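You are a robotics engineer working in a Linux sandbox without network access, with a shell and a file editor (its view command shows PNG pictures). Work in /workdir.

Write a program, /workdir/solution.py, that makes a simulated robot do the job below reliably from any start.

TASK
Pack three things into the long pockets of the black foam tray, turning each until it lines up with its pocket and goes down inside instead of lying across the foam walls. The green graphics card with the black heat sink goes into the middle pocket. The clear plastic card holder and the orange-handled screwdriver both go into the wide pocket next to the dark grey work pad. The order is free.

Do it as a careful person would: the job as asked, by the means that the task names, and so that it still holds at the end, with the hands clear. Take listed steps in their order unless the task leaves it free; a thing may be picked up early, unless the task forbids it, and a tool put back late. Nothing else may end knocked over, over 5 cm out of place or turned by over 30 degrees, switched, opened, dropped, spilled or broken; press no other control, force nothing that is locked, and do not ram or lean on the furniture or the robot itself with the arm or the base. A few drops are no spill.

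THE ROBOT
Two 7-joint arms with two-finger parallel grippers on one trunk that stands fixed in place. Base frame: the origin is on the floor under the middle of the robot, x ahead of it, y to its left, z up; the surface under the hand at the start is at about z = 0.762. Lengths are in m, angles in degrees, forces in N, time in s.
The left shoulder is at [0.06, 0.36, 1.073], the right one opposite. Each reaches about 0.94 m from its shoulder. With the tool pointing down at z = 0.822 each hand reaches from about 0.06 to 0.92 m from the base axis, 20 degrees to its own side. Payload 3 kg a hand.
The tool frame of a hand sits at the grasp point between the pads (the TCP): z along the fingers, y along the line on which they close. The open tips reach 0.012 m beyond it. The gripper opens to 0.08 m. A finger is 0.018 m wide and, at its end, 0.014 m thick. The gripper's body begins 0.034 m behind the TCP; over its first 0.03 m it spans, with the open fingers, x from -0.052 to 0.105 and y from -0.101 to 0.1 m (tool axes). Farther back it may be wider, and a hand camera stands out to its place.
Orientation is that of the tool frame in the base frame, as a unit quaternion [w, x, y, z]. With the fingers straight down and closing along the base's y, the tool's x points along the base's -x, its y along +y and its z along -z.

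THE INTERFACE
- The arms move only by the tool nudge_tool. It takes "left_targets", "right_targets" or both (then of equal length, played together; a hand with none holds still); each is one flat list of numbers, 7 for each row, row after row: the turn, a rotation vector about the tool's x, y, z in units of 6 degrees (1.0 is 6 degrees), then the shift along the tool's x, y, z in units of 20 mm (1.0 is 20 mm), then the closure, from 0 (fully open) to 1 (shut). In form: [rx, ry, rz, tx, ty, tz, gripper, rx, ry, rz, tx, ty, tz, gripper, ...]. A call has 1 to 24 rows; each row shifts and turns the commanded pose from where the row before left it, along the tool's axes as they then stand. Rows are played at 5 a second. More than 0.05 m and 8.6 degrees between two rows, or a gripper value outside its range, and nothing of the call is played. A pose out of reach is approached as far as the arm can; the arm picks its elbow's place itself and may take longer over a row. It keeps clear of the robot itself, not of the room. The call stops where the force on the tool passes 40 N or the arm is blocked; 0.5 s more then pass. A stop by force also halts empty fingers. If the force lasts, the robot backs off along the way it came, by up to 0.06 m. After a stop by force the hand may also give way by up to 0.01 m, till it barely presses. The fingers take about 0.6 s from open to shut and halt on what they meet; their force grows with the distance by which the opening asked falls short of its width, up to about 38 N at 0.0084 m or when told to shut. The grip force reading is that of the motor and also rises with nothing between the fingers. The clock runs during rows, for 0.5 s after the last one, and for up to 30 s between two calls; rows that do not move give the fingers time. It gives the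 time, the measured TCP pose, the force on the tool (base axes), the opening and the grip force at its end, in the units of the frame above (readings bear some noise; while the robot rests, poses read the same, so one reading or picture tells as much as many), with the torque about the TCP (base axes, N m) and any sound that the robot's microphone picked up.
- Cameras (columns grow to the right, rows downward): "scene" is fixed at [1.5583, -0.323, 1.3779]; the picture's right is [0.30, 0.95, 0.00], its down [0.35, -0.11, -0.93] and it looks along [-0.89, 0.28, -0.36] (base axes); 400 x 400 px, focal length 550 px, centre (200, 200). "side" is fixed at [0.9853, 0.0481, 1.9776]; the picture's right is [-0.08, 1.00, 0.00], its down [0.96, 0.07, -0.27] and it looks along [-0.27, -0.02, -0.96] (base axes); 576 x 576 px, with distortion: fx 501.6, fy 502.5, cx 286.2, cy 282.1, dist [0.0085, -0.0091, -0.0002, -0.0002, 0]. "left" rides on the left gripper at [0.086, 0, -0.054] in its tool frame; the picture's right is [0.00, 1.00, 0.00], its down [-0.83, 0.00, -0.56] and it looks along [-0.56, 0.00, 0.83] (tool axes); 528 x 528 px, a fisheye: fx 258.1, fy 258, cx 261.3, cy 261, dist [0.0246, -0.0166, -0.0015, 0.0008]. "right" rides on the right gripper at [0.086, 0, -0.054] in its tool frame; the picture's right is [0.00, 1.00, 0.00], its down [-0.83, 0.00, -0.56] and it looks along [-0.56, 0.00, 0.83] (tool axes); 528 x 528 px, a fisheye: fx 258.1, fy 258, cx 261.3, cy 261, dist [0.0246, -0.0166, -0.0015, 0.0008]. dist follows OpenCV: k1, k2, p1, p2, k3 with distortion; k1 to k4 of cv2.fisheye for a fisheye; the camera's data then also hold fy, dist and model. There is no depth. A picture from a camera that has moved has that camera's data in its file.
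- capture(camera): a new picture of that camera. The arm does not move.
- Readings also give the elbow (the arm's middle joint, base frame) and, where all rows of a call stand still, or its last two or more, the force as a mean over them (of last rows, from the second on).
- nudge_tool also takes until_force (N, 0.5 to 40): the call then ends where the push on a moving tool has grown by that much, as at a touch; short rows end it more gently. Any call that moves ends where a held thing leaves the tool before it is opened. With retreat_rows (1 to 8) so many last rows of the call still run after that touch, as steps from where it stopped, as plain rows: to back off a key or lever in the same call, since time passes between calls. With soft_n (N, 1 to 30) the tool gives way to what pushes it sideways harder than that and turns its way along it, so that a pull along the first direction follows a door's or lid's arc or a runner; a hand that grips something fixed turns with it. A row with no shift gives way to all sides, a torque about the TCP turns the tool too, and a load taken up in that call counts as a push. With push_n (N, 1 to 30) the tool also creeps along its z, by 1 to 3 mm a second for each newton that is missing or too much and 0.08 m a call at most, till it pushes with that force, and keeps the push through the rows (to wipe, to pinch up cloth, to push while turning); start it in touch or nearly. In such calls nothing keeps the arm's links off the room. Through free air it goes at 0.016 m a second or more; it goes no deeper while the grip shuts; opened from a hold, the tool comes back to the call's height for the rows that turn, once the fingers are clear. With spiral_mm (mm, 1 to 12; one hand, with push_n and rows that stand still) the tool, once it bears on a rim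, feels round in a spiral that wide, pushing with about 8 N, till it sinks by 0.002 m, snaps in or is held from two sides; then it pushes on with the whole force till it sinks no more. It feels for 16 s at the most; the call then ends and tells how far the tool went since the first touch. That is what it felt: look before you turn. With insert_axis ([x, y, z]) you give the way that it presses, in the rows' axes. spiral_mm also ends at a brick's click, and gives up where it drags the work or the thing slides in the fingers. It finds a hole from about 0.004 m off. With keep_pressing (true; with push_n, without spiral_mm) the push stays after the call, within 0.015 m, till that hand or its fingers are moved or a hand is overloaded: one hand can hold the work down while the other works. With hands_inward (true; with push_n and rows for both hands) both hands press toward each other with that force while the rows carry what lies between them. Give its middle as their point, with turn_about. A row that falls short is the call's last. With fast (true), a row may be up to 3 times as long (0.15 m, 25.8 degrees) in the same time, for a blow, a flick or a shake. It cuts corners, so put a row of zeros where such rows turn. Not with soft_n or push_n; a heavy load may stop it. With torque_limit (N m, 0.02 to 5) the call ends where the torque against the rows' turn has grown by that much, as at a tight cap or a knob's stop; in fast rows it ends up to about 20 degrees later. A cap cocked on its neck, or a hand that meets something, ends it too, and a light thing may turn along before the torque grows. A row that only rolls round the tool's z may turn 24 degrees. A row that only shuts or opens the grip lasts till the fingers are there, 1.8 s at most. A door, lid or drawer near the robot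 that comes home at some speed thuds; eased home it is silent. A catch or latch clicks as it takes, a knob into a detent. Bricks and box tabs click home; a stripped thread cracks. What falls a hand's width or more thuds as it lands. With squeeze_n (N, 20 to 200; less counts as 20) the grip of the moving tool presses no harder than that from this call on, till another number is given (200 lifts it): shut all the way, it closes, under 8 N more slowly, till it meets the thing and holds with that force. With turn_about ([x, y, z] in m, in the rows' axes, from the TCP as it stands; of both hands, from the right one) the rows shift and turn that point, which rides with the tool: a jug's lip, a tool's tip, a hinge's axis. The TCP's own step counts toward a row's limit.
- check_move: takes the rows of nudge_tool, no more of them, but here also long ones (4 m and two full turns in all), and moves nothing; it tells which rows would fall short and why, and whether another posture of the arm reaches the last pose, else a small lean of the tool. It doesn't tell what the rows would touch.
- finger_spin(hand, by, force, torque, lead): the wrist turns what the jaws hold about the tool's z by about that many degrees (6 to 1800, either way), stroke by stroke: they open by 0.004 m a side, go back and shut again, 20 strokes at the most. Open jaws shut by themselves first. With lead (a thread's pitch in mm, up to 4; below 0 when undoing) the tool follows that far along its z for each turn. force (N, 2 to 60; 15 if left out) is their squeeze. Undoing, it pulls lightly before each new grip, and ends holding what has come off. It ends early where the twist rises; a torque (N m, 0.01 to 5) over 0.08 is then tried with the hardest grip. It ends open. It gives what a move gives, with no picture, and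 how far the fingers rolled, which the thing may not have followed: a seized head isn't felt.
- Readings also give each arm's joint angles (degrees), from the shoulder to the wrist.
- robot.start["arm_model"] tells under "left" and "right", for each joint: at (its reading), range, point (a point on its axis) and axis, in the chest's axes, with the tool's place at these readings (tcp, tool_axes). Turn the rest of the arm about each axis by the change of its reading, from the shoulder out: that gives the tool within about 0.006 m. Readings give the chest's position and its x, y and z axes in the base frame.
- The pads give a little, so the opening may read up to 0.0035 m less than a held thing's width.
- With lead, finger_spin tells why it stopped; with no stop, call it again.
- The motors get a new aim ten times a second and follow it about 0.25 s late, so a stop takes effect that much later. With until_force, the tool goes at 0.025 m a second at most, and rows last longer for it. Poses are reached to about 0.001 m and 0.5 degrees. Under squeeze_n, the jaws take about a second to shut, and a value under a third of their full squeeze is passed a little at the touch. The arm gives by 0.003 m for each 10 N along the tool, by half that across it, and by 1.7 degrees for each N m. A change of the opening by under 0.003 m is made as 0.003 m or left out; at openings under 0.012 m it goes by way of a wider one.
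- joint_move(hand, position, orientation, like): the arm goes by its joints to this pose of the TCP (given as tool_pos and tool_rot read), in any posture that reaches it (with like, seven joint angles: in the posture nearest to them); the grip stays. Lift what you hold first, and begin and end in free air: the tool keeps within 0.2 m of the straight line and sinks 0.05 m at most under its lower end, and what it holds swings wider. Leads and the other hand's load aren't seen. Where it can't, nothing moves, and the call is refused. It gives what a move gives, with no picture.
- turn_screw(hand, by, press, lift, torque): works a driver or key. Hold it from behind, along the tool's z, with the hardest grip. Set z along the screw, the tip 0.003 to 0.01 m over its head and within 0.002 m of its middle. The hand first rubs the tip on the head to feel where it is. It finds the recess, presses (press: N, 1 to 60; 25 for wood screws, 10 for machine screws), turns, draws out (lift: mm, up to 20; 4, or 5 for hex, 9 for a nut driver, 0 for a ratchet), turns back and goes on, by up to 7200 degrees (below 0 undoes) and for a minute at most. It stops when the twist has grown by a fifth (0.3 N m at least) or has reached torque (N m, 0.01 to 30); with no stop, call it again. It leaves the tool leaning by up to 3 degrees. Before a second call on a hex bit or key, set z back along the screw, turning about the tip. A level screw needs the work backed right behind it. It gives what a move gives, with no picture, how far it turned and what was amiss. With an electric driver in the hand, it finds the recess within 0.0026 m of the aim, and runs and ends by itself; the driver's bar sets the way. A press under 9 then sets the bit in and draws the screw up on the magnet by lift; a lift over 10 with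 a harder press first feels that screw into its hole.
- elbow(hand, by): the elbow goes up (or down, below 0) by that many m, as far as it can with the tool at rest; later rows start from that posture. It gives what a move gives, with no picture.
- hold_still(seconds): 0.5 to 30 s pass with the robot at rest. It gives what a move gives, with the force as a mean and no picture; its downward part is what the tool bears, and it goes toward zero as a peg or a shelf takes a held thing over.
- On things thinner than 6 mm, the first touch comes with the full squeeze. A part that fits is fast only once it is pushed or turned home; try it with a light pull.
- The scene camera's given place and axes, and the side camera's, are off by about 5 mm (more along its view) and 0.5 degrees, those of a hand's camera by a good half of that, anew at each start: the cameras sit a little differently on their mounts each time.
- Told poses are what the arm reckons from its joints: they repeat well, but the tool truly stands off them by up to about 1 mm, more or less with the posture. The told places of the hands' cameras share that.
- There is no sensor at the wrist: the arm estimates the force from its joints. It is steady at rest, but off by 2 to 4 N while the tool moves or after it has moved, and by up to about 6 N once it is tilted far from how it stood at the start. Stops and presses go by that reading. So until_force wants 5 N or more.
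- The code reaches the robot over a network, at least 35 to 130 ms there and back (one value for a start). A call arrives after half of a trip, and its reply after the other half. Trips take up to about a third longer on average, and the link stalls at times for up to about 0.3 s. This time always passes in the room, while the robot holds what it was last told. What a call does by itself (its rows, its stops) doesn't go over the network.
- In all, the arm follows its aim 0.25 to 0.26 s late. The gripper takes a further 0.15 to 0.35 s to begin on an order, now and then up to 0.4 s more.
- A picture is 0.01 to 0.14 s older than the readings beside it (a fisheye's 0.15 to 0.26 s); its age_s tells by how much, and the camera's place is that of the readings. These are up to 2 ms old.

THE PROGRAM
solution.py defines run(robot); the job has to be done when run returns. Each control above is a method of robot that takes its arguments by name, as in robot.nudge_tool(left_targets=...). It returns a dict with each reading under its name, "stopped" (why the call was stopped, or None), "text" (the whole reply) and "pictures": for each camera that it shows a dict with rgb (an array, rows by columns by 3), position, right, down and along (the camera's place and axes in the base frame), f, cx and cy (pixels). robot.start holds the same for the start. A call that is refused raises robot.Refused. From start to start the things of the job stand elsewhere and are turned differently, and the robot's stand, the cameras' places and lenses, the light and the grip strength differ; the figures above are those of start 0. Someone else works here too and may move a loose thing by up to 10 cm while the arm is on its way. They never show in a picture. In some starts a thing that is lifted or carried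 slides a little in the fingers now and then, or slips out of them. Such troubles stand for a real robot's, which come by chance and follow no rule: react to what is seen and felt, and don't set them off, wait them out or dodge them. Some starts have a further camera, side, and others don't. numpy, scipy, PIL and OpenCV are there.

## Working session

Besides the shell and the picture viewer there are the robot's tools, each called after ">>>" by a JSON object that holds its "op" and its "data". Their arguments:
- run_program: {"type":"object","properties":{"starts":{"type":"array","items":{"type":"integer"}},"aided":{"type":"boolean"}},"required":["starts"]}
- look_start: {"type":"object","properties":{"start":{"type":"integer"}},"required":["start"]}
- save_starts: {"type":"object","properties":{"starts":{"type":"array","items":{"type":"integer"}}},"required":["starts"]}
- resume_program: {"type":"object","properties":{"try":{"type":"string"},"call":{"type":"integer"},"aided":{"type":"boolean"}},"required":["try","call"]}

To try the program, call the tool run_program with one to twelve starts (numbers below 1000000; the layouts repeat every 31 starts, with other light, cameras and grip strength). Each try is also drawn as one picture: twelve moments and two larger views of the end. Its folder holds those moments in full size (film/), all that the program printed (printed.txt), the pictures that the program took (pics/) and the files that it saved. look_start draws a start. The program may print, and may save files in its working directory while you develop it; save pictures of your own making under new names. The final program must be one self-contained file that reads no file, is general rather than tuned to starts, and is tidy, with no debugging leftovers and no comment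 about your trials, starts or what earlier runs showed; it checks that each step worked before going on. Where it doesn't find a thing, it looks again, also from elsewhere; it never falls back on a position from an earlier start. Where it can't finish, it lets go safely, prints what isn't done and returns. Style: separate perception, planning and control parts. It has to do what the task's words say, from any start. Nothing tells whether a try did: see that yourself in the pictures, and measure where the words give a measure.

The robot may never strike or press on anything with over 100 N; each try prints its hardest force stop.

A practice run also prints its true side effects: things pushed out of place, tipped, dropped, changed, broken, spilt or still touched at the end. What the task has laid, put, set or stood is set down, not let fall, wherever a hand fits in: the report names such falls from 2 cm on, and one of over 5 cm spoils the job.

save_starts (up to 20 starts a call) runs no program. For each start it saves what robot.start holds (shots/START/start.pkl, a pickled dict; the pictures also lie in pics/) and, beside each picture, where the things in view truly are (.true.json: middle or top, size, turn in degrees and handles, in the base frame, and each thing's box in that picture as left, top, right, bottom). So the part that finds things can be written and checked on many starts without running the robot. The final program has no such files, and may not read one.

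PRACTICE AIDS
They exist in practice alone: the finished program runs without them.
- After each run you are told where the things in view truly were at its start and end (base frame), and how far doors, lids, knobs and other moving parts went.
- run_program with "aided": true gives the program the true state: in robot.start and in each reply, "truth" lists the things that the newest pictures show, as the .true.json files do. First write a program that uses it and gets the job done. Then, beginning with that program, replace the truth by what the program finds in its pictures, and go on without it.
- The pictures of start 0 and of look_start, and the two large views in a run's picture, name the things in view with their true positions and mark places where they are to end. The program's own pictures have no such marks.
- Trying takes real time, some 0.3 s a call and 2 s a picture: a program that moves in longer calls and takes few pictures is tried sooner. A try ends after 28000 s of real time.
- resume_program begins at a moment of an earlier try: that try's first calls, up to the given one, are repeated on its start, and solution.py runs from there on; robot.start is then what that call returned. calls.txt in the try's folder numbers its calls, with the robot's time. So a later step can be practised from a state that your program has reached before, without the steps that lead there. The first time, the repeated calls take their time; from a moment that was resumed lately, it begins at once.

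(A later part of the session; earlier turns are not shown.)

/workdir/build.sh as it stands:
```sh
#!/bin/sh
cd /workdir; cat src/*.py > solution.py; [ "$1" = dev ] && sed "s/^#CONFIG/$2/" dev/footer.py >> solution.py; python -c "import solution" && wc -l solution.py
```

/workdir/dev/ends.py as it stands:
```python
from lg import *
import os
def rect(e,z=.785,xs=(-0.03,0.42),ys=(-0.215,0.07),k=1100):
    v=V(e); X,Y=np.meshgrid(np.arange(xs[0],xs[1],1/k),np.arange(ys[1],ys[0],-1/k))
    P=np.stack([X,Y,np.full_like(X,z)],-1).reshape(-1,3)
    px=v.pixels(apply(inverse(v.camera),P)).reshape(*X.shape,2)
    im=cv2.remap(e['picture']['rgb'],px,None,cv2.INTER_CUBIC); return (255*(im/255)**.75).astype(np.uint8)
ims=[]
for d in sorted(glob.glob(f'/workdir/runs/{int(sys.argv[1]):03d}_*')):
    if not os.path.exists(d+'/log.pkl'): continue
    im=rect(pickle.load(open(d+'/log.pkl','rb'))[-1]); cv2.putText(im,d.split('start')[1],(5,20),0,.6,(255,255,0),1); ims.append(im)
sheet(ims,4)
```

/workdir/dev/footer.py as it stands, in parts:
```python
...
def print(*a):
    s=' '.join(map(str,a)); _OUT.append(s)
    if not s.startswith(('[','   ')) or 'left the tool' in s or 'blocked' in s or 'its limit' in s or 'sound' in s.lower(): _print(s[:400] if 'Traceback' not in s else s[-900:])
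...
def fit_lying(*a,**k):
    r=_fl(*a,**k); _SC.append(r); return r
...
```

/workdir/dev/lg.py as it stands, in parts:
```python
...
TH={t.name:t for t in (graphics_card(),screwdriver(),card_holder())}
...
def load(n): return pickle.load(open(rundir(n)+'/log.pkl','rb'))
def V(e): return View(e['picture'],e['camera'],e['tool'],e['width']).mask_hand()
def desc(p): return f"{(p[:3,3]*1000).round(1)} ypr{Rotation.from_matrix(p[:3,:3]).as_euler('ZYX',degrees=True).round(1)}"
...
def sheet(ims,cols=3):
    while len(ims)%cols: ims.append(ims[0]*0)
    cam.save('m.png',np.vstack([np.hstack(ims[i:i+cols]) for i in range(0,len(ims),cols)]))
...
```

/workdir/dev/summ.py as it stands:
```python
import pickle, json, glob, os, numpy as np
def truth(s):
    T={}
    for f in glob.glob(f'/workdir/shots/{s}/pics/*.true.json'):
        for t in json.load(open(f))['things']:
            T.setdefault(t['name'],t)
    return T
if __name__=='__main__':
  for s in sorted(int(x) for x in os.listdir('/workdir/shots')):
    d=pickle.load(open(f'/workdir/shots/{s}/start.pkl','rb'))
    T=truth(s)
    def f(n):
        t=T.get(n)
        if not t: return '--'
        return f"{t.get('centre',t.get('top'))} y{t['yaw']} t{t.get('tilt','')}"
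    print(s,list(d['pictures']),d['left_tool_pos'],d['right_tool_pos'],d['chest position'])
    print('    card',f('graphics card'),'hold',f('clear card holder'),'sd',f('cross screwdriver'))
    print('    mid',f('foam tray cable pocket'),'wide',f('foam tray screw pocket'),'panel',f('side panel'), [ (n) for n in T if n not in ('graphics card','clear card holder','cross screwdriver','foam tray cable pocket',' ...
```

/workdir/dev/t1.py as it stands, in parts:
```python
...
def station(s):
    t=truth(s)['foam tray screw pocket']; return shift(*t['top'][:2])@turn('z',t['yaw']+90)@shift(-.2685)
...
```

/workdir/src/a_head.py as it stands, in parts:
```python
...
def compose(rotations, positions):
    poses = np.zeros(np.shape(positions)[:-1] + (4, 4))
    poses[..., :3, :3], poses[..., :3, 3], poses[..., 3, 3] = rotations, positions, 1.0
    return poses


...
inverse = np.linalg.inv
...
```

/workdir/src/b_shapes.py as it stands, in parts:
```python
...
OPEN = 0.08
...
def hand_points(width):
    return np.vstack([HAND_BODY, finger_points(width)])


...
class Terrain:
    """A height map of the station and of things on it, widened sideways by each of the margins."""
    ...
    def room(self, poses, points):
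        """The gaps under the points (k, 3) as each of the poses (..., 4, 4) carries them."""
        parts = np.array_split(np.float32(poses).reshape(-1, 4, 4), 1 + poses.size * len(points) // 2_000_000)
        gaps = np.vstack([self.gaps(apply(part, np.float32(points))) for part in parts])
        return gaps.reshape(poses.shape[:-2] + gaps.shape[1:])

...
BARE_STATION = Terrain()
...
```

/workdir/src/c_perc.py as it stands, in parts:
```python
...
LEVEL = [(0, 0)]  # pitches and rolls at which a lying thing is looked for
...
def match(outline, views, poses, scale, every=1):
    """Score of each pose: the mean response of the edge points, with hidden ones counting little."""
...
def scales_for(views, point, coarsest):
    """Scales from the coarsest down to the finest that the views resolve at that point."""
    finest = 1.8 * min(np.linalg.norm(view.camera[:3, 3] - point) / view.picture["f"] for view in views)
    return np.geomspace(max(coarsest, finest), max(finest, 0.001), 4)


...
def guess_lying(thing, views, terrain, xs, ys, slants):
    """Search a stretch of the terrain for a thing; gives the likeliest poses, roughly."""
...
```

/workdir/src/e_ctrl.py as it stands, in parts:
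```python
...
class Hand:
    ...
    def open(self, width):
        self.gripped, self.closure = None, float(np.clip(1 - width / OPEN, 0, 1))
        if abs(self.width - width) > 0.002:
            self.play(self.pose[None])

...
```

```bash
cd /workdir/dev; cat > j1.py <<'E'
from lg import *
import time
th=TH['card holder']
for run,ids in (('23.20',range(14,23)),('24.11',range(7,16)),('24.5',range(8,17)),('24.10',range(3,8)),('24.14',range(3,9)),('24.10',range(11,16))):
    L=load(run); e=L[ids[0]]
    T=Terrain([(TH[n],p) for n,p in e['poses'].items() if n!='card holder'])
    vs=[V(L[i]) for i in ids]; t=time.time()
    g=guess_lying(th,vs,T,(-.3,.3),(-.2,.3),LEVEL)
    fits=[max((fit_lying(th,vs,T,p),fit_lying(th,vs,T,p,9)),key=lambda f:f[1]) for p in g]
    fits.sort(key=lambda f:-f[1]); print(run,round(time.time()-t))
    for p,s in fits[:5]: print('  ',desc(p),round(float(s),2),np.round([match(th.outline,[v],p[None],scales_for([v],p[:3,3],.004)[-1])[0] for v in vs],2))
E
python j1.py
```

```text
23.20 14
   [-22.8 -13.  891.3] ypr[ 89.8  -0.2 -94.8] 0.14 [0.28 0.13 0.15 0.05 0.14 0.25 0.19 0.01 0.  ]
   [-22.6 -12.5 891.3] ypr[ 89.6  -0.2 -94.4] 0.14 [0.28 0.14 0.15 0.06 0.13 0.26 0.18 0.01 0.  ]
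   [145.5 -59.2 873.3] ypr[ -90.6   14.8 -179.4] 0.13 [0.23 0.2  0.3  0.11 0.03 0.15 0.05 0.24 0.  ]
   [145.4 -59.1 873.2] ypr[ -90.8   14.8 -179.7] 0.13 [0.23 0.2  0.31 0.11 0.02 0.16 0.05 0.24 0.  ]
   [145.5 -59.1 873.3] ypr[ -90.7   14.6 -179.6] 0.13 [0.24 0.2  0.3  0.11 0.02 0.16 0.05 0.24 0.  ]
24.11 14
   [143.9  -7.6 816.6] ypr[  -3.1   11.2 -163.8] 0.41 [0.47 0.62 0.6  0.62 0.38 0.36 0.44 0.13 0.  ]
   [143.9  -7.6 816.7] ypr[  -3.2   11.5 -163.6] 0.41 [0.47 0.62 0.6  0.63 0.39 0.35 0.44 0.13 0.  ]
   [ 81.3  -5.1 790.1] ypr[-176.    10.8    1.4] 0.22 [0.3  0.45 0.49 0.43 0.02 0.06 0.19 0.13 0.  ]
   [ 78.6   5.1 808.3] ypr[-173.7   13.1 -169.7] 0.19 [0.26 0.37 0.38 0.33 0.16 0.18 0.18 0.07 0.  ]
   [133.7 -11.9 818.4] ypr[  0.1  -5.1 -86.6] 0.18 [0.2  0.26 0.3  0.39 0.2  0.08 0.11 0.13 0.  ]
24.5 15
   [-27.3  54.1 880.6] ypr[  26.3    1.4 -156.6] 0.15 [ 0.28  0.19  0.31 -0.    0.15  0.11  0.29  0.23  0.12]
   [  87.1 -161.   778.3] ypr[-9.2 -0.1 -1.9] 0.13 [0.22 0.11 0.19 0.1  0.13 0.   0.19 0.1  0.21]
   [  87.1 -161.1  778.2] ypr[-9.2 -0.1 -1.8] 0.13 [0.22 0.11 0.19 0.1  0.13 0.   0.19 0.1  0.21]
   [-31.9  52.9 873.7] ypr[   7.     6.4 -167.4] 0.12 [ 0.17  0.25  0.21 -0.02  0.3   0.16  0.09  0.12  0.02]
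   [ 76.6  -2.3 777. ] ypr[15.9  0.   0. ] 0.11 [0.11 0.16 0.1  0.16 0.06 0.1  0.13 0.23 0.16]
24.10 8
   [-178.2   87.7  799.1] ypr[ 172.5   10.7 -173.6] 0.42 [0.4  0.5  0.57 0.38 0.08]
   [-178.3   87.8  799. ] ypr[ 172.5   10.7 -173.5] 0.42 [0.4  0.5  0.57 0.38 0.08]
   [ -74.8 -113.1  864.5] ypr[177.9   2.  177.3] 0.26 [ 0.39  0.32  0.34 -0.    0.  ]
   [-113.5   96.2  775.1] ypr[12.1  7.5 -1.8] 0.26 [0.37 0.37 0.44 0.09 0.07]
   [ -75.5 -126.3  855.6] ypr[-179.6    0.     0. ] 0.25 [0.18 0.35 0.39 0.   0.  ]
24.14 11
   [-154.8  110.   796.6] ypr[ 153.1   12.6 -162.9] 0.36 [0.31 0.49 0.51 0.06 0.48 0.32]
   [ 84.5  68.1 886.5] ypr[ -90.4   14.6 -169.6] 0.25 [0.19 0.37 0.34 0.25 0.24 0.29]
   [-286.9  -87.5  762.2] ypr[93.8 -0.3  1.7] 0.24 [0.36 0.31 0.19 0.37 0.   0.16]
   [ 292.7 -148.6  777.5] ypr[-12.    0.   -0.7] 0.2 [0.19 0.06 0.21 0.29 0.07 0.22]
   [ 292.9 -148.6  777.3] ypr[-12.3  -0.   -0.4] 0.2 [0.19 0.05 0.2  0.3  0.07 0.22]
24.10 10
   [ 222.8 -148.2  808.7] ypr[-168.9   14.  -170.7] 0.21 [0.21 0.25 0.24 0.23 0.29]
   [ 222.8 -147.4  808.7] ypr[-169.8   13.9 -170.5] 0.21 [0.22 0.25 0.23 0.24 0.28]
   [ 223.3 -147.3  808.4] ypr[-171.2   13.3 -169.9] 0.2 [0.23 0.26 0.2  0.23 0.27]
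   [ -77.2 -106.7  856.2] ypr[-178.4   -0.3    0.9] 0.19 [0.21 0.38 0.16 0.   0.  ]
   [ -78.  -105.5  886. ] ypr[-179.7    5.4 -105.8] 0.17 [0.26 0.42 0.02 0.   0.  ]
```

```bash
cd /workdir/dev; python ends.py 23; grep "sight: graphics" ../runs/023_start9/trace.txt | cut -c1-120; python - <<'E'
import pickle
L=pickle.load(open('/workdir/runs/023_start9/log.pkl','rb'))
for i,e in enumerate(L):
    for t in e['truth'] or []:
        if t['name']=='graphics card': print(i,t)
E
```

```text
[0s c0] sight: graphics card True [-211.9, 108.0, 762.0] ypr[0.5, 0.0, 0.0] [0.5, 0.5, 0.5, 0.26, 0.24, 0.29, 0.51, 0.52
[24s c6] sight: graphics card False [-212.5, 100.6, 762.0] ypr[0.9, 0.0, 0.0] [0.17, 0.15, 0.12, 0.11, 0.12, 0.16, 0.17,
[32s c9] sight: graphics card True [-211.5, 103.7, 762.0] ypr[0.0, 0.0, 0.0] [0.52, 0.28, 0.22, 0.24, 0.52, 0.3, 0.52, 0
[78s c30] sight: graphics card True [92.4, -145.8, 777.0] ypr[-174.6, 0.0, 0.0] [0.62, 0.28, 0.54, 0.54, 0.32, 0.63, 0.6
[255s c105] sight: graphics card True [87.5, -149.1, 777.0] ypr[-174.2, 0.0, 0.0] [0.56, 0.24, 0.19, 0.32, 0.21, 0.22, 0
0 {'name': 'graphics card', 'centre': [0.654, 0.128, 0.77], 'size': [0.015, 0.156, 0.085], 'yaw': -135.0, 'tilt': 89, 'foot_top_z': [0.761, 0.778]}
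1 {'name': 'graphics card', 'centre': [0.654, 0.128, 0.77], 'size': [0.015, 0.156, 0.085], 'yaw': -135.0, 'tilt': 89, 'foot_top_z': [0.761, 0.778]}
2 {'name': 'graphics card', 'centre': [0.659, 0.122, 0.828], 'size': [0.015, 0.156, 0.085], 'yaw': -140.0, 'tilt': 89, 'foot_top_z': [0.82, 0.836]}
3 {'name': 'graphics card', 'centre': [0.684, -0.258, 0.943], 'size': [0.015, 0.156, 0.085], 'yaw': -38.0, 'tilt': 88, 'foot_top_z': [0.909, 0.977]}
4 {'name': 'graphics card', 'centre': [0.688, -0.265, 0.788], 'size': [0.015, 0.156, 0.085], 'yaw': 93.0, 'tilt': 88, 'foot_top_z': [0.776, 0.8]}
5 {'name': 'graphics card', 'centre': [0.688, -0.265, 0.788], 'size': [0.015, 0.156, 0.085], 'yaw': 93.0, 'tilt': 88, 'foot_top_z': [0.776, 0.8]}
6 {'name': 'graphics card', 'centre': [0.688, -0.265, 0.788], 'size': [0.015, 0.156, 0.085], 'yaw': 93.0, 'tilt': 88, 'foot_top_z': [0.776, 0.8]}
7 {'name': 'graphics card', 'centre': [0.688, -0.265, 0.788], 'size': [0.015, 0.156, 0.085], 'yaw': 93.0, 'tilt': 88, 'foot_top_z': [0.776, 0.8]}
8 {'name': 'graphics card', 'centre': [0.688, -0.265, 0.788], 'size': [0.015, 0.156, 0.085], 'yaw': 93.0, 'tilt': 88, 'foot_top_z': [0.776, 0.8]}
9 {'name': 'graphics card', 'centre': [0.688, -0.265, 0.788], 'size': [0.015, 0.156, 0.085], 'yaw': 93.0, 'tilt': 88, 'foot_top_z': [0.776, 0.8]}
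10 {'name': 'graphics card', 'centre': [0.688, -0.265, 0.788], 'size': [0.015, 0.156, 0.085], 'yaw': 93.0, 'tilt': 88, 'foot_top_z': [0.776, 0.8]}
11 {'name': 'graphics card', 'centre': [0.688, -0.265, 0.788], 'size': [0.015, 0.156, 0.085], 'yaw': 93.0, 'tilt': 88, 'foot_top_z': [0.776, 0.8]}
12 {'name': 'graphics card', 'centre': [0.688, -0.265, 0.788], 'size': [0.015, 0.156, 0.085], 'yaw': 93.0, 'tilt': 88, 'foot_top_z': [0.776, 0.8]}
13 {'name': 'graphics card', 'centre': [0.688, -0.265, 0.788], 'size': [0.015, 0.156, 0.085], 'yaw': 93.0, 'tilt': 88, 'foot_top_z': [0.776, 0.8]}
14 {'name': 'graphics card', 'centre': [0.688, -0.265, 0.788], 'size': [0.015, 0.156, 0.085], 'yaw': 93.0, 'tilt': 88, 'foot_top_z': [0.776, 0.8]}
15 {'name': 'graphics card', 'centre': [0.688, -0.265, 0.788], 'size': [0.015, 0.156, 0.085], 'yaw': 93.0, 'tilt': 88, 'foot_top_z': [0.776, 0.8]}
16 {'name': 'graphics card', 'centre': [0.688, -0.265, 0.788], 'size': [0.015, 0.156, 0.085], 'yaw': 93.0, 'tilt': 88, 'foot_top_z': [0.776, 0.8]}
17 {'name': 'graphics card', 'centre': [0.688, -0.265, 0.788], 'size': [0.015, 0.156, 0.085], 'yaw': 93.0, 'tilt': 88, 'foot_top_z': [0.776, 0.8]}
18 {'name': 'graphics card', 'centre': [0.688, -0.265, 0.788], 'size': [0.015, 0.156, 0.085], 'yaw': 93.0, 'tilt': 88, 'foot_top_z': [0.776, 0.8]}
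19 {'name': 'graphics card', 'centre': [0.688, -0.265, 0.788], 'size': [0.015, 0.156, 0.085], 'yaw': 93.0, 'tilt': 88, 'foot_top_z': [0.776, 0.8]}
```

View /workdir/dev/m.png

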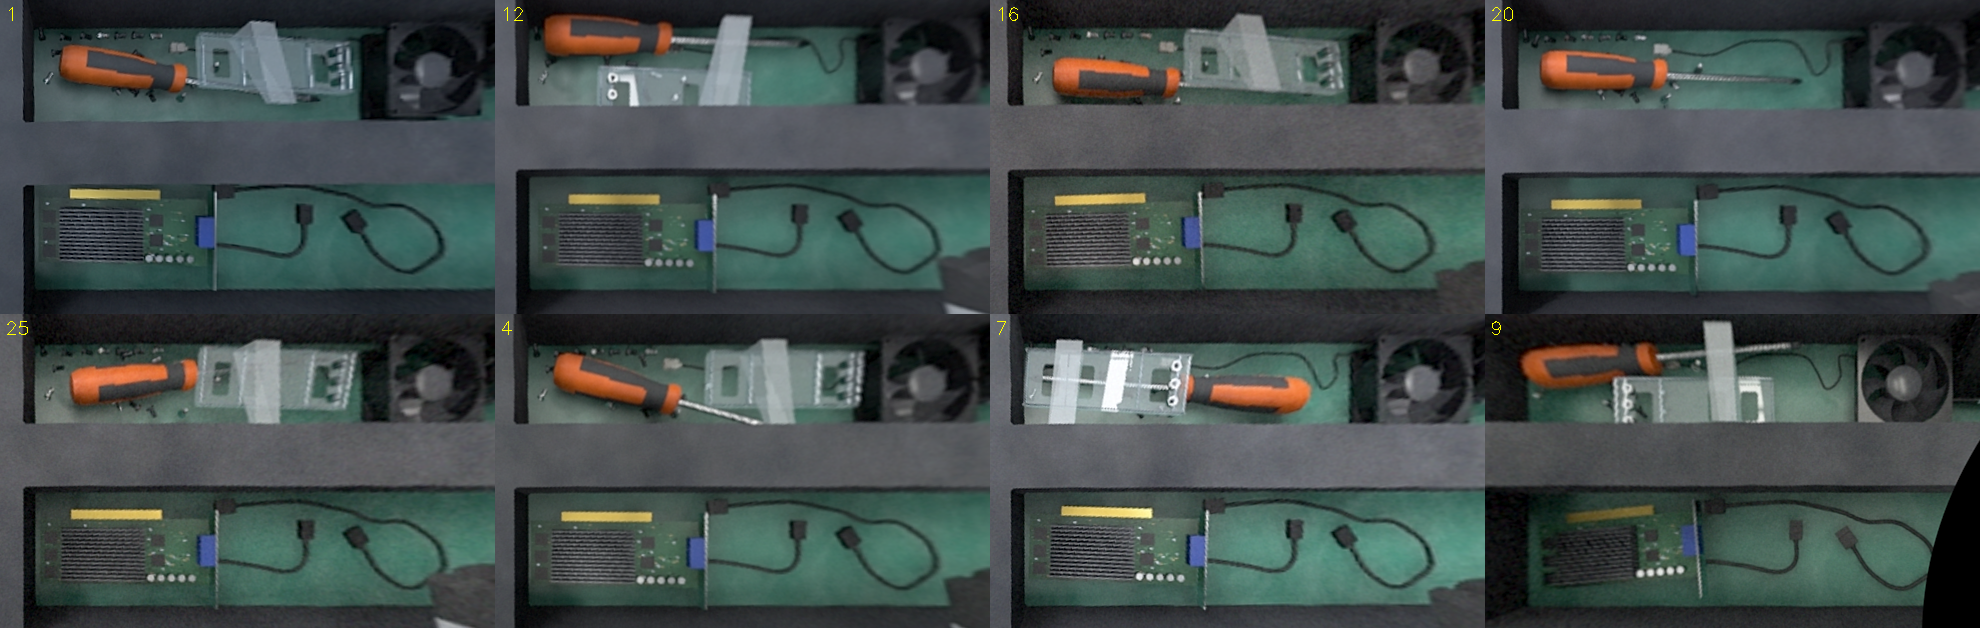

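```bash
cd /workdir; ls runs/020_start140; grep -v elbow runs/020_start140/trace.txt | grep "look:\|stop\|plan_desc\|creep\|Trouble" | cut -c1-200; ./build.sh dev
```

```text
calls.txt
film
film.png
log.pkl
pics
printed.txt
solution.py
trace.txt
[28s c7] look: #0 right tool [115.3, -82.4, 989.2] ypr[15.1, -0.0, 0.0] q [4.0, 32.0, 8.0, 86.0, -4.0, 63.0, 43.0] (0.0)
[35s c10] look: #1 right tool [-157.2, 105.3, 839.9] ypr[-0.4, 8.0, -0.2] q [28.0, 61.0, 10.0, 58.0, -1.0, 63.0, 79.0] (0.0)
[41s c12] creep: True short 0.3 F [-5.3, 0.6, 0.1] w 0.062 (0.0)
[46s c15] look: #2 right tool [-158.2, 102.8, 839.9] ypr[0.1, 8.2, 0.2] q [28.0, 60.0, 9.0, 60.0, -0.0, 62.0, 78.0] (0.0)
[60s c21] look: #3 right tool [45.2, -140.5, 937.5] ypr[-177.9, -12.2, 0.5] q [-8.0, 25.0, 20.0, 105.0, 1.0, 59.0, -127.0] (0.0)
[66s c24] plan_descent: cost 2.5 thing [84.3, -150.6, 805.4] ypr[179.1, -17.4, 5.4] tool [48.2, -145.6, 836.3] ypr[179.9, -9.0, 5.2] swing 0 (0.0)
[72s c26] creep: True short 0.7 F [-2.1, -1.2, -0.1] w 0.0455 (0.0)
[80s c30] look: #4 right tool [49.0, -142.8, 932.9] ypr[179.9, -8.9, 5.0] q [-7.0, 26.0, 20.0, 104.0, -5.0, 61.0, -121.0] (0.0)
[92s c35] look: #5 right tool [40.2, 120.7, 930.6] ypr[172.3, 34.4, -16.1] q [25.0, 56.0, 3.0, 61.0, -44.0, 47.0, -80.0] (0.0)
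[99s c37] creep: True short 0.5 F [-2.5, -2.5, 0.3] w 0.043 (0.0)
[104s c40] look: #6 right tool [47.6, 118.5, 931.4] ypr[175.4, 34.0, -16.4] q [23.0, 54.0, 3.0, 64.0, -44.0, 43.0, -83.0] (0.0)
[106s c42] look: #7 right tool [52.6, 2.8, 929.0] ypr[-178.8, 26.7, -1.0] q [16.0, 38.0, 7.0, 88.0, -39.0, 48.0, -90.0] (0.0)
[108s c43] plan_descent: cost 1.3 thing [84.5, 0.9, 817.0] ypr[0.8, 11.4, 0.2] tool [53.6, 0.3, 831.0] ypr[-178.5, 12.7, -0.3] swing 14 (0.0)
[115s c45] creep: True short 0.1 F [-4.7, -1.9, 0.2] w 0.0272 (0.0)
[123s c49] look: #8 right tool [54.7, 2.2, 929.8] ypr[-178.6, 12.1, -0.2] q [7.0, 41.0, 17.0, 82.0, -27.0, 55.0, -102.0] (0.0)
[139s c54] look: #9 left tool [-145.1, 322.6, 862.2] ypr[64.2, -11.8, 3.1] q [4.0, 58.0, 10.0, 62.0, -21.0, 53.0, 40.0] (0.0)
[146s c56] creep: True short 0.3 F [-1.1, 0.0, 0.2] w 0.045 (0.0)
[151s c59] look: #10 left tool [-146.7, 326.3, 855.5] ypr[62.2, -15.9, -0.1] q [3.0, 56.0, 9.0, 70.0, -21.0, 42.0, 39.0] (0.0)
[154s c60] plan_descent: cost 0.0 thing [-197.5, 122.6, 762.0] ypr[160.0, 0.0, 0.0] tool [-168.3, 118.6, 799.6] ypr[70.0, -13.5, 0.0] swing None (0.0)
[159s c61] creep: True short 0.8 F [1.4, 0.0, -1.5] w 0.0192 (0.0)
[164s c65] look: #11 left tool [-173.9, 105.2, 858.0] ypr[69.7, -13.5, -0.1] q [17.0, 34.0, 7.0, 106.0, -26.0, 34.0, 68.0] (0.0)
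[180s c71] look: #12 right tool [-169.7, 110.2, 854.9] ypr[69.4, -8.0, -0.1] q [29.0, 53.0, 11.0, 72.0, -14.0, 48.0, 19.0] (0.0)
[186s c73] creep: True short 0.9 F [-3.7, -1.0, -0.2] w 0.045 (0.0)
[191s c76] look: #13 right tool [-172.4, 109.2, 856.6] ypr[68.9, -8.1, -0.1] q [30.0, 53.0, 10.0, 72.0, -14.0, 48.0, 20.0] (0.0)
[197s c79] look: #14 right tool [159.6, 2.3, 925.1] ypr[91.2, -10.6, -8.9] q [3.0, 48.0, 12.0, 72.0, -13.0, 47.0, -27.0] (0.0)
[198s c80] plan_descent: cost 1.0 thing [134.9, -6.8, 789.2] ypr[179.7, 9.0, -2.5] tool [158.7, -1.0, 828.4] ypr[91.4, -10.8, -9.2] swing 0 (0.0)
[204s c82] creep: True short 1.3 F [-2.1, 0.9, 5.1] w 0.0192 (0.0)
[212s c86] look: #15 right tool [159.4, -1.2, 925.3] ypr[91.6, -10.9, -9.6] q [3.0, 47.0, 11.0, 75.0, -13.0, 45.0, -28.0] (0.0)
[214s c88] look: #16 right tool [135.7, -25.0, 1008.5] ypr[90.0, 0.2, -0.3] q [4.0, 45.0, 13.0, 62.0, -10.0, 75.0, -29.0] (0.0)
[219s c90] look: #17 right tool [115.9, -82.3, 988.3] ypr[15.1, -0.0, -0.0] q [9.0, 31.0, 1.0, 86.0, -1.0, 63.0, 40.0] (0.0)
1778 solution.py
```

>>> {"op": "run_program", "data": {"starts": [140], "aided": true}}

```text
start 140: the program ran to its end; ended at 238 s after 95 calls; force stops 0; side effects: none; picture: runs/025_start140/film.png
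truly, at the start (base frame, m): graphics card middle [0.654, 0.128, 0.77], turned -135.0 degrees; foam tray cable pocket top [0.816, -0.388, 0.777], turned -135.0 degrees; cross screwdriver middle [0.94, -0.128, 0.871], turned -47.0 degrees; foam tray screw pocket top [0.918, -0.286, 0.777], turned -135.0 degrees; clear card holder middle [0.855, 0.271, 0.784], turned 17.0 degrees; side panel middle [0.67, -0.429, 0.933], turned 47.0 degrees; wide drive power plug middle [0.713, -0.306, 0.78], turned 52.0 degrees; drive power cable middle [0.765, -0.354, 0.779]; data plug middle [0.779, -0.294, 0.78], turned 50.0 degrees; narrow supply plug middle [0.817, -0.363, 0.78], turned -46.0 degrees; data plug middle [0.845, -0.401, 0.78], turned -10.0 degrees; data cable middle [0.852, -0.406, 0.779]; card slot cover middle [0.965, 0.019, 0.921], turned -132.0 degrees
truly, at the end (base frame, m): graphics card middle [0.677, -0.262, 0.788], turned 135.0 degrees; foam tray cable pocket top [0.816, -0.388, 0.777], turned -135.0 degrees; cross screwdriver middle [0.847, -0.187, 0.788], turned -36.0 degrees; foam tray screw pocket top [0.918, -0.286, 0.777], turned -135.0 degrees; clear card holder middle [0.882, -0.256, 0.805], turned -137.0 degrees; side panel middle [0.655, -0.443, 0.927], turned 45.0 degrees
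truly, parts that move: fan rotor turns from 0 (shut) to 360 (open) degrees: -0 at the start, -0 to -0 on the way, -0 at the end; processor fan rotor turns from 0 (shut) to 360 (open) degrees: -0 at the start, -0 to -0 on the way, -0 at the end; power supply fan rotor turns from 0 (shut) to 360 (open) degrees: 0 at the start, 0 to 0 on the way, 0 at the end
All three things are packed.
time 237.6 calls 95 cpu 39
```

```bash
cd /workdir/dev; python - <<'E'
import pickle
L=pickle.load(open('/workdir/runs/025_start140/log.pkl','rb'))
for i,e in enumerate(L):
    for t in e['truth'] or []:
        if t['name']=='side panel': print(i,e['n'],t)
E
head -12 ../runs/025_start140/calls.txt | cut -c1-100
```

```text
3 21 {'name': 'side panel', 'centre': [0.655, -0.443, 0.927], 'size': [0.315, 0.353, 0.018], 'yaw': 45.0, 'tilt': 111, 'foot_top_z': [0.777, 1.077]}
4 31 {'name': 'side panel', 'centre': [0.655, -0.443, 0.927], 'size': [0.315, 0.353, 0.018], 'yaw': 45.0, 'tilt': 111, 'foot_top_z': [0.777, 1.077]}
7 41 {'name': 'side panel', 'centre': [0.655, -0.443, 0.927], 'size': [0.315, 0.353, 0.018], 'yaw': 45.0, 'tilt': 111, 'foot_top_z': [0.777, 1.077]}
16 92 {'name': 'side panel', 'centre': [0.655, -0.443, 0.927], 'size': [0.315, 0.353, 0.018], 'yaw': 45.0, 'tilt': 111, 'foot_top_z': [0.777, 1.077]}
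1 12.0 s nudge_tool
2 13.2 s elbow
3 18.7 s nudge_tool
4 22.3 s nudge_tool
5 24.7 s nudge_tool
6 27.3 s nudge_tool
7 27.4 s capture
8 34.0 s nudge_tool
9 35.2 s nudge_tool
10 35.3 s capture
11 37.1 s nudge_tool
12 40.9 s nudge_tool
```

View /workdir/runs/025_start140/film.png

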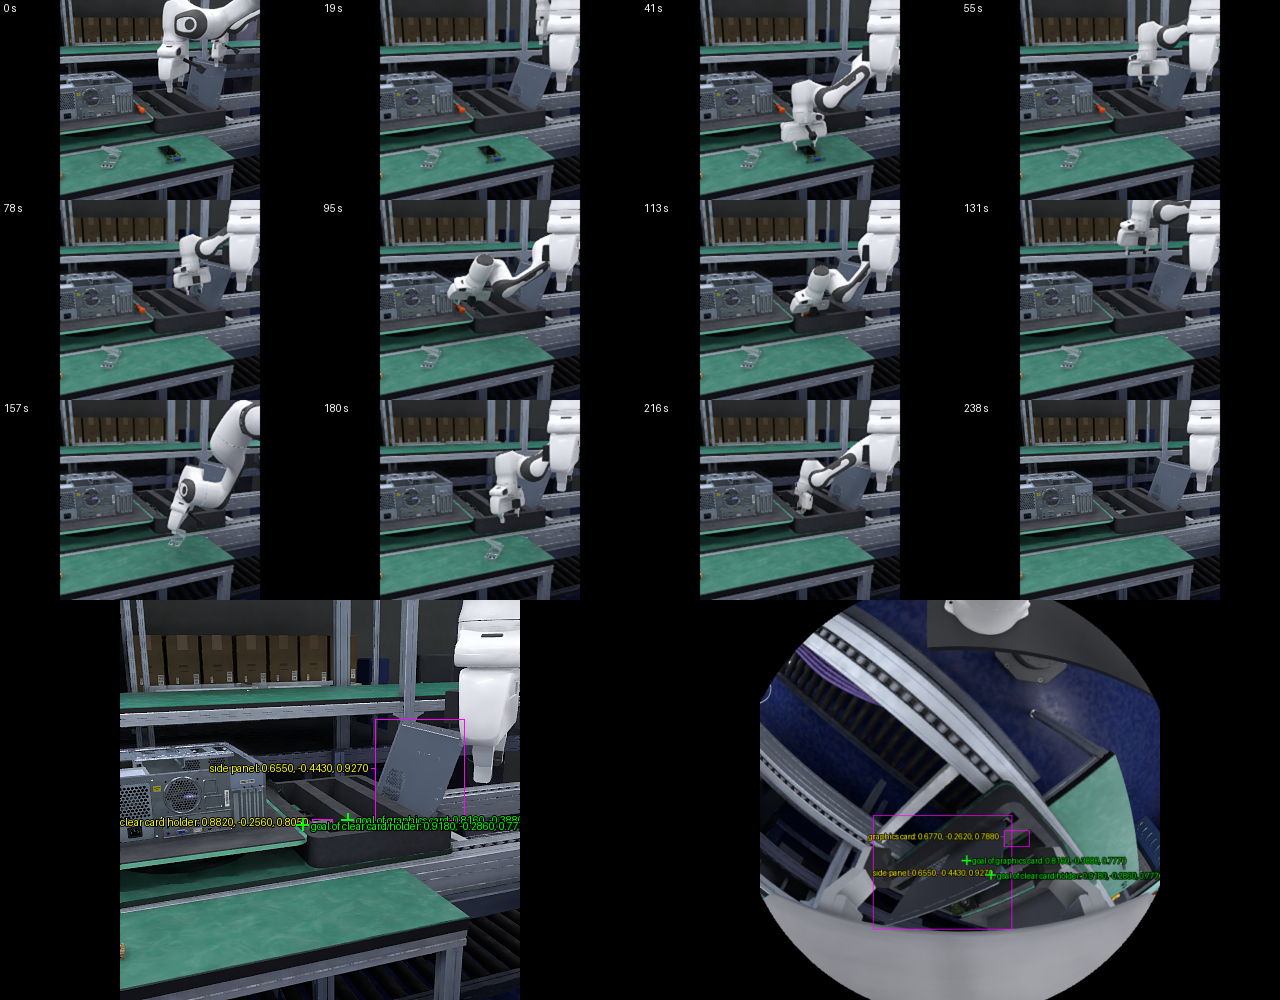

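```bash
cd /workdir; cat > solution.py <<'E'
def run(robot):
    for _ in range(3):
        robot.hold_still(seconds=3)
        print([t for t in robot.capture(camera="scene")["truth"] if t["name"] == "side panel"])
E
```

```text
(no output)
```

>>> {"op": "run_program", "data": {"starts": [140], "aided": true}}

```text
start 140: the program ran to its end; ended at 11 s after 6 calls; force stops 0; side effects: side panel is still touched; picture: runs/026_start140/film.png
truly, at the start (base frame, m): graphics card middle [0.654, 0.128, 0.77], turned -135.0 degrees; foam tray cable pocket top [0.816, -0.388, 0.777], turned -135.0 degrees; cross screwdriver middle [0.94, -0.128, 0.871], turned -47.0 degrees; foam tray screw pocket top [0.918, -0.286, 0.777], turned -135.0 degrees; clear card holder middle [0.855, 0.271, 0.784], turned 17.0 degrees; side panel middle [0.67, -0.429, 0.933], turned 47.0 degrees; wide drive power plug middle [0.713, -0.306, 0.78], turned 52.0 degrees; drive power cable middle [0.765, -0.354, 0.779]; data plug middle [0.779, -0.294, 0.78], turned 50.0 degrees; narrow supply plug middle [0.817, -0.363, 0.78], turned -46.0 degrees; data plug middle [0.845, -0.401, 0.78], turned -10.0 degrees; data cable middle [0.852, -0.406, 0.779]; card slot cover middle [0.965, 0.019, 0.921], turned -132.0 degrees
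truly, at the end (base frame, m): graphics card middle [0.654, 0.128, 0.77], turned -135.0 degrees; foam tray cable pocket top [0.816, -0.388, 0.777], turned -135.0 degrees; cross screwdriver middle [0.94, -0.128, 0.871], turned -47.0 degrees; foam tray screw pocket top [0.918, -0.286, 0.777], turned -135.0 degrees; clear card holder middle [0.855, 0.271, 0.784], turned 17.0 degrees; side panel middle [0.666, -0.433, 0.932], turned 47.0 degrees; wide drive power plug middle [0.713, -0.306, 0.78], turned 52.0 degrees; drive power cable middle [0.765, -0.354, 0.779]; data plug middle [0.779, -0.294, 0.78], turned 50.0 degrees; narrow supply plug middle [0.817, -0.363, 0.78], turned -46.0 degrees; data plug middle [0.845, -0.401, 0.78], turned -10.0 degrees; data cable middle [0.852, -0.406, 0.779]; card slot cover middle [0.965, 0.019, 0.921], turned -132.0 degrees
[{'name': 'side panel', 'centre': [0.666, -0.433, 0.932], 'size': [0.315, 0.353, 0.018], 'yaw': 47.0, 'tilt': 104, 'foot_top_z': [0.777, 1.087]}]
[{'name': 'side panel', 'centre': [0.666, -0.433, 0.932], 'size': [0.315, 0.353, 0.018], 'yaw': 47.0, 'tilt': 104, 'foot_top_z': [0.777, 1.087]}]
[{'name': 'side panel', 'centre': [0.666, -0.433, 0.932], 'size': [0.315, 0.353, 0.018], 'yaw': 47.0, 'tilt': 104, 'foot_top_z': [0.777, 1.087]}]
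```

```bash
cd /workdir; ./build.sh dev
```

```text
1778 solution.py
```

```bash
cd /workdir/dev; head -12 ../runs/025_start140/trace.txt | cut -c1-200; ls ../runs/026_start140/film ../runs/026_start140/pics; cat t1.py | head -40
```

```text
[0s c0] find_tray: [726.5, -92.3, 0.0] ypr[-45.1, 0.0, 0.0] (1.9)
[0s c0] sight: graphics card True [-207.8, 105.4, 762.0] ypr[0.1, 0.0, 0.0] [0.38, 0.38, 0.38, 0.23, 0.26, 0.23, 0.45, 0.45] (1.7)
[0s c0] sight: screwdriver True [105.9, 126.9, 873.0] ypr[-14.4, 0.8, -0.0] [0.34, 0.29, 0.24, 0.33, 0.33, 0.24, 0.46, 0.47] (1.2)
[0s c0] sight: card holder True [-171.7, 343.1, 769.6] ypr[155.1, -3.0, -4.0] [0.47, 0.47, 0.29, 0.29, 0.29, 0.25, 0.33, 0.27, 0.33, 0.29, 0.29, 0.29, 0.59, 0.59] (3.8)
[12s] elbow left pred [-3.0, -52.0, -11.0, 149.0, -9.0, 83.0, -9.0] real [-3.0, -52.0, -11.0, 149.0, -8.0, 83.0, -9.0] sw 15 -> [-16.0, -51.0, -2.0, 149.0, -1.0, 83.0, -17.0] sw 2 dt 1.2 moved 0.2
[27s c7] look: #0 right tool [115.5, -82.3, 988.9] ypr[15.0, -0.0, 0.3] q [4.0, 31.0, 8.0, 86.0, -4.0, 62.0, 43.0] (0.0)
[27s c7] tray_offset: [2.5, -0.7, 0.0] ypr[0.1, 0.0, 0.0] sc 0.63 (0.0)
[27s c7] sight: graphics card False [-210.1, 106.4, 762.0] ypr[0.0, 0.0, 0.0] [0.15, 0.15, 0.11, 0.12, 0.11, 0.12, 0.28, 0.28, 0.0, 0.0] (0.4)
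[27s c7] sight: screwdriver True [109.3, 132.8, 873.1] ypr[-2.7, 2.5, 0.0] [0.8, 0.79, 0.39, 0.5, 0.5, 0.41, 0.82, 0.84, 0.79, 0.85] (0.4)
[27s c7] sight: card holder False [-173.6, 344.1, 769.6] ypr[155.0, -3.0, -4.0] [0.14, 0.14, 0.14, 0.13, 0.1, 0.13, 0.22, 0.2, 0.16, 0.11, 0.1, 0.09, 0.29, 0.27, 0.0, 0.0] (0.6)
[27s c7] plan_transfer: right cost 4.7 grasp [45.0, -3.0, 18.0] ypr[0.0, 8.0, 0.0] open 0.062 spot None (2.1)
[35s c10] look: #1 right tool [-157.2, 103.4, 838.6] ypr[-0.0, 7.9, -0.2] q [28.0, 60.0, 10.0, 59.0, -1.0, 63.0, 78.0] (0.0)
../runs/026_start140/film:
00_0s.png
01_0s.png
02_4s.png
03_4s.png
04_4s.png
05_7s.png
06_7s.png
07_11s.png
08_11s.png
09_11s.png
10_11s.png
11_11s.png

../runs/026_start140/pics:
000_left.json
000_left.png
000_right.json
000_right.png
000_scene.json
000_scene.png
000_side.json
000_side.png
002_scene.json
002_scene.png
004_scene.json
004_scene.png
006_scene.json
006_scene.png
import pickle,time,sys
import glob
exec(compile(''.join(open(f).read() for f in sorted(glob.glob('/workdir/src/*.py'))),'all','exec'))
from summ import truth
from base import q2R
def mkview(P,r,h,fix=np.eye(4),mask=True):
    tool=compose(q2R(r[h+'_tool_rot']),r[h+'_tool_pos']); R=Rotation.from_matrix(np.array([P['right'],P['down'],P['along']]).T).as_matrix()
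    cam=compose(R,P['position']); cam=tool@fix@inverse(tool)@cam
    v=View(P,cam,tool,r[h+'_width']); return v.mask_hand() if mask else v
def station(s):
    t=truth(s)['foam tray screw pocket']; return shift(*t['top'][:2])@turn('z',t['yaw']+90)@shift(-.2685)
def draw(v,o,pose,k=2,im=None):
    if im is None:
        im=v.picture['rgb'].copy(); im[v.clear==0]//=2; im=cv2.resize(im,None,fx=k,fy=k,interpolation=cv2.INTER_CUBIC)
    seen=inverse(v.camera)@pose
    if isinstance(o,RoundOutline):
        a,r=seen[:3,0],seen[:3,3]; s=np.cross(a,r)*np.sign(a@r); s/=np.linalg.norm(s); seen[:3,1]=s; seen[:3,2]=np.cross(a,s)
    for u in v.pixels(apply(seen,o.points)): cv2.circle(im,(int((u[0]+.5)*k),int((u[1]+.5)*k)),1,(255,0,255),-1)
    return im
def calib(vs):
    return refine(fingers_outline(),vs,np.eye(4),(.003,.003,.003,0,0,0),(.003,.002,.001,.0006))
def toolview(P,r,h):
    v=mkview(P,r,h,mask=False); v.camera=inverse(v.tool)@v.camera; v.tool=np.eye(4); return v
```

>>> {"op": "save_starts", "data": {"starts": [140]}}

```text
shots/140: start.pkl, pics/000_scene.true.json, pics/000_right.true.json, pics/000_left.true.json, pics/000_side.true.json
```

```bash
cd /workdir/dev; cat > s140.py <<'E'
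from lg import *
import os
for s in sorted(int(d) for d in os.listdir('/workdir/shots') if d.isdigit()):
    r=pickle.load(open(f'/workdir/shots/{s}/start.pkl','rb')); F=inverse(station(s)); o=[]
    for h in ('right',):
        tool=F@compose(q2R(r[h+'_tool_rot']),r[h+'_tool_pos'])
        o.append((tool[:3,3]*1000).round()); o.append((BARE_STATION.room(tool,hand_points(OPEN))*1000).round())
    t=truth(s).get('side panel'); print(s,*o,t and (t['tilt'],t['yaw'],t['foot_top_z']))
ims=[cv2.resize(cv2.imread(f'/workdir/shots/140/pics/000_{c}.png')[...,::-1],(660,660),interpolation=cv2.INTER_CUBIC) for c in ('scene','side','right')]
sheet(ims)
E
python s140.py
```

```text
0 [ -65. -216. 1159.] [348. 348. 348. 348. 348. 343.] (95, 90.0, [0.777, 1.092])
1 [  -4. -211. 1083.] [ 22.  22.  22.  10.   2. -24.] (95, 45.0, [0.777, 1.092])
2 [  54. -216. 1108.] [33. 30. 27. 25.  1.  1.] (95, 45.0, [0.777, 1.092])
3 [  63. -289. 1164.] [57. 57. 57. 57. 57. 57.] (95, 45.0, [0.777, 1.092])
4 [  14. -248. 1118.] [11. 11. 11. 11. 11. 11.] (95, 45.0, [0.777, 1.092])
5 [-104. -270. 1120.] [343. 343. 343. 343. 298. 298.] (95, 45.0, [0.777, 1.092])
6 [  20. -285. 1109.] [48. 48. 48. 48.  2.  2.] (95, 45.0, [0.777, 1.092])
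7 [ -21. -273. 1076.] [ 15. -31. -31. -31. -31. -31.] (95, 45.0, [0.777, 1.092])
8 [ -74. -307. 1150.] [339. 339. 339. 339. 339. 328.] (95, 45.0, [0.777, 1.092])
9 [ -11. -293. 1082.] [ 21.  21.  21.  21.  21. -25.] (95, 45.0, [0.777, 1.092])
10 [ -27. -265. 1087.] [-20. -20. -20. -20. -20. -20.] (95, 45.0, [0.777, 1.092])
11 [  69. -206. 1128.] [67. 67. 67. 67. 67. 40.] (95, 45.0, [0.777, 1.092])
12 [ -21. -228. 1106.] [23. 20. 17. -1. -1. -1.] (95, 45.0, [0.777, 1.092])
13 [-111. -281. 1081.] [328. 325. 323. 304. 304. 266.] (95, 45.0, [0.777, 1.092])
14 [  87. -186. 1170.] [116. 110. 110. 110. 110. 110.] (95, 45.0, [0.777, 1.092])
15 [ -46. -242. 1158.] [97. 97. 97. 97. 85. 51.] (95, 45.0, [0.777, 1.092])
16 [  84. -254. 1142.] [35. 35. 35. 35. 35. 35.] (95, 45.0, [0.777, 1.092])
17 [  62. -187. 1112.] [51. 51. 51. 51. 51. 51.] (95, 45.0, [0.777, 1.092])
18 [  33. -316. 1174.] [113. 113. 113.  67.  67.  67.] (95, 45.0, [0.777, 1.092])
19 [ -64. -225. 1127.] [66. 66. 66. 66. 66. 66.] (95, 45.0, [0.777, 1.092])
20 [   4. -215. 1108.] [35. 33. 30. 25.  1.  1.] (95, 45.0, [0.777, 1.092])
21 [  80. -290. 1121.] [14. 14. 14. 14. 14. 14.] (95, 45.0, [0.777, 1.092])
22 [ -22. -255. 1157.] [50. 50. 50. 50. 50. 50.] (95, 45.0, [0.777, 1.092])
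23 [ -41. -254. 1148.] [87. 87. 87. 73. 67. 41.] (95, 45.0, [0.777, 1.092])
24 [ -81. -244. 1167.] [328. 326. 326. 321. 300. 106.] (95, 45.0, [0.777, 1.092])
25 [-116. -333. 1091.] [345. 343. 340. 338. 314. 314.] (95, 45.0, [0.777, 1.092])
26 [ -62. -259. 1148.] [281. 281. 281. 281.  93.  87.] (95, 45.0, [0.777, 1.092])
27 [  -7. -256. 1148.] [41. 41. 41. 41. 41. 41.] (95, 45.0, [0.777, 1.092])
28 [ -25. -318. 1180.] [130. 130. 130. 130. 130. 125.] (95, 45.0, [0.777, 1.092])
29 [ -18. -314. 1075.] [25. 25. 25. 25. 25. 14.] (95, 45.0, [0.777, 1.092])
30 [ -99. -329. 1131.] [354. 354. 354. 354. 354. 354.] (95, 45.0, [0.777, 1.092])
31 [ -75. -211. 1072.] [261. 261. 261. 261. 261. 261.] (95, 90.0, [0.777, 1.092])
32 [ -30. -306. 1114.] [64. 64. 64. 64. 64. 53.] (95, 45.0, [0.777, 1.092])
33 [  31. -221. 1171.] [85. 72. 64. 64. 64. 64.] (95, 45.0, [0.777, 1.092])
34 [  97. -282. 1123.] [62. 62. 62. 16. 16. 16.] (95, 45.0, [0.777, 1.092])
35 [ -12. -302. 1118.] [68. 68. 63. 57. 57. 57.] (95, 45.0, [0.777, 1.092])
36 [ -93. -280. 1128.] [351. 351. 347. 339. 312. 281.] (95, 45.0, [0.777, 1.092])
37 [  29. -281. 1175.] [114. 114.  68.  68.  68.  68.] (95, 45.0, [0.777, 1.092])
38 [  15. -162. 1124.] [256. 256. 256. 256. 184. 178.] (95, 45.0, [0.777, 1.092])
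39 [  87. -231. 1073.] [-34. -34. -34. -34. -34. -34.] (95, 45.0, [0.777, 1.092])
140 [  84. -309. 1086.] [-22. -22. -22. -22. -22. -22.] (101, 47.0, [0.777, 1.09])
```

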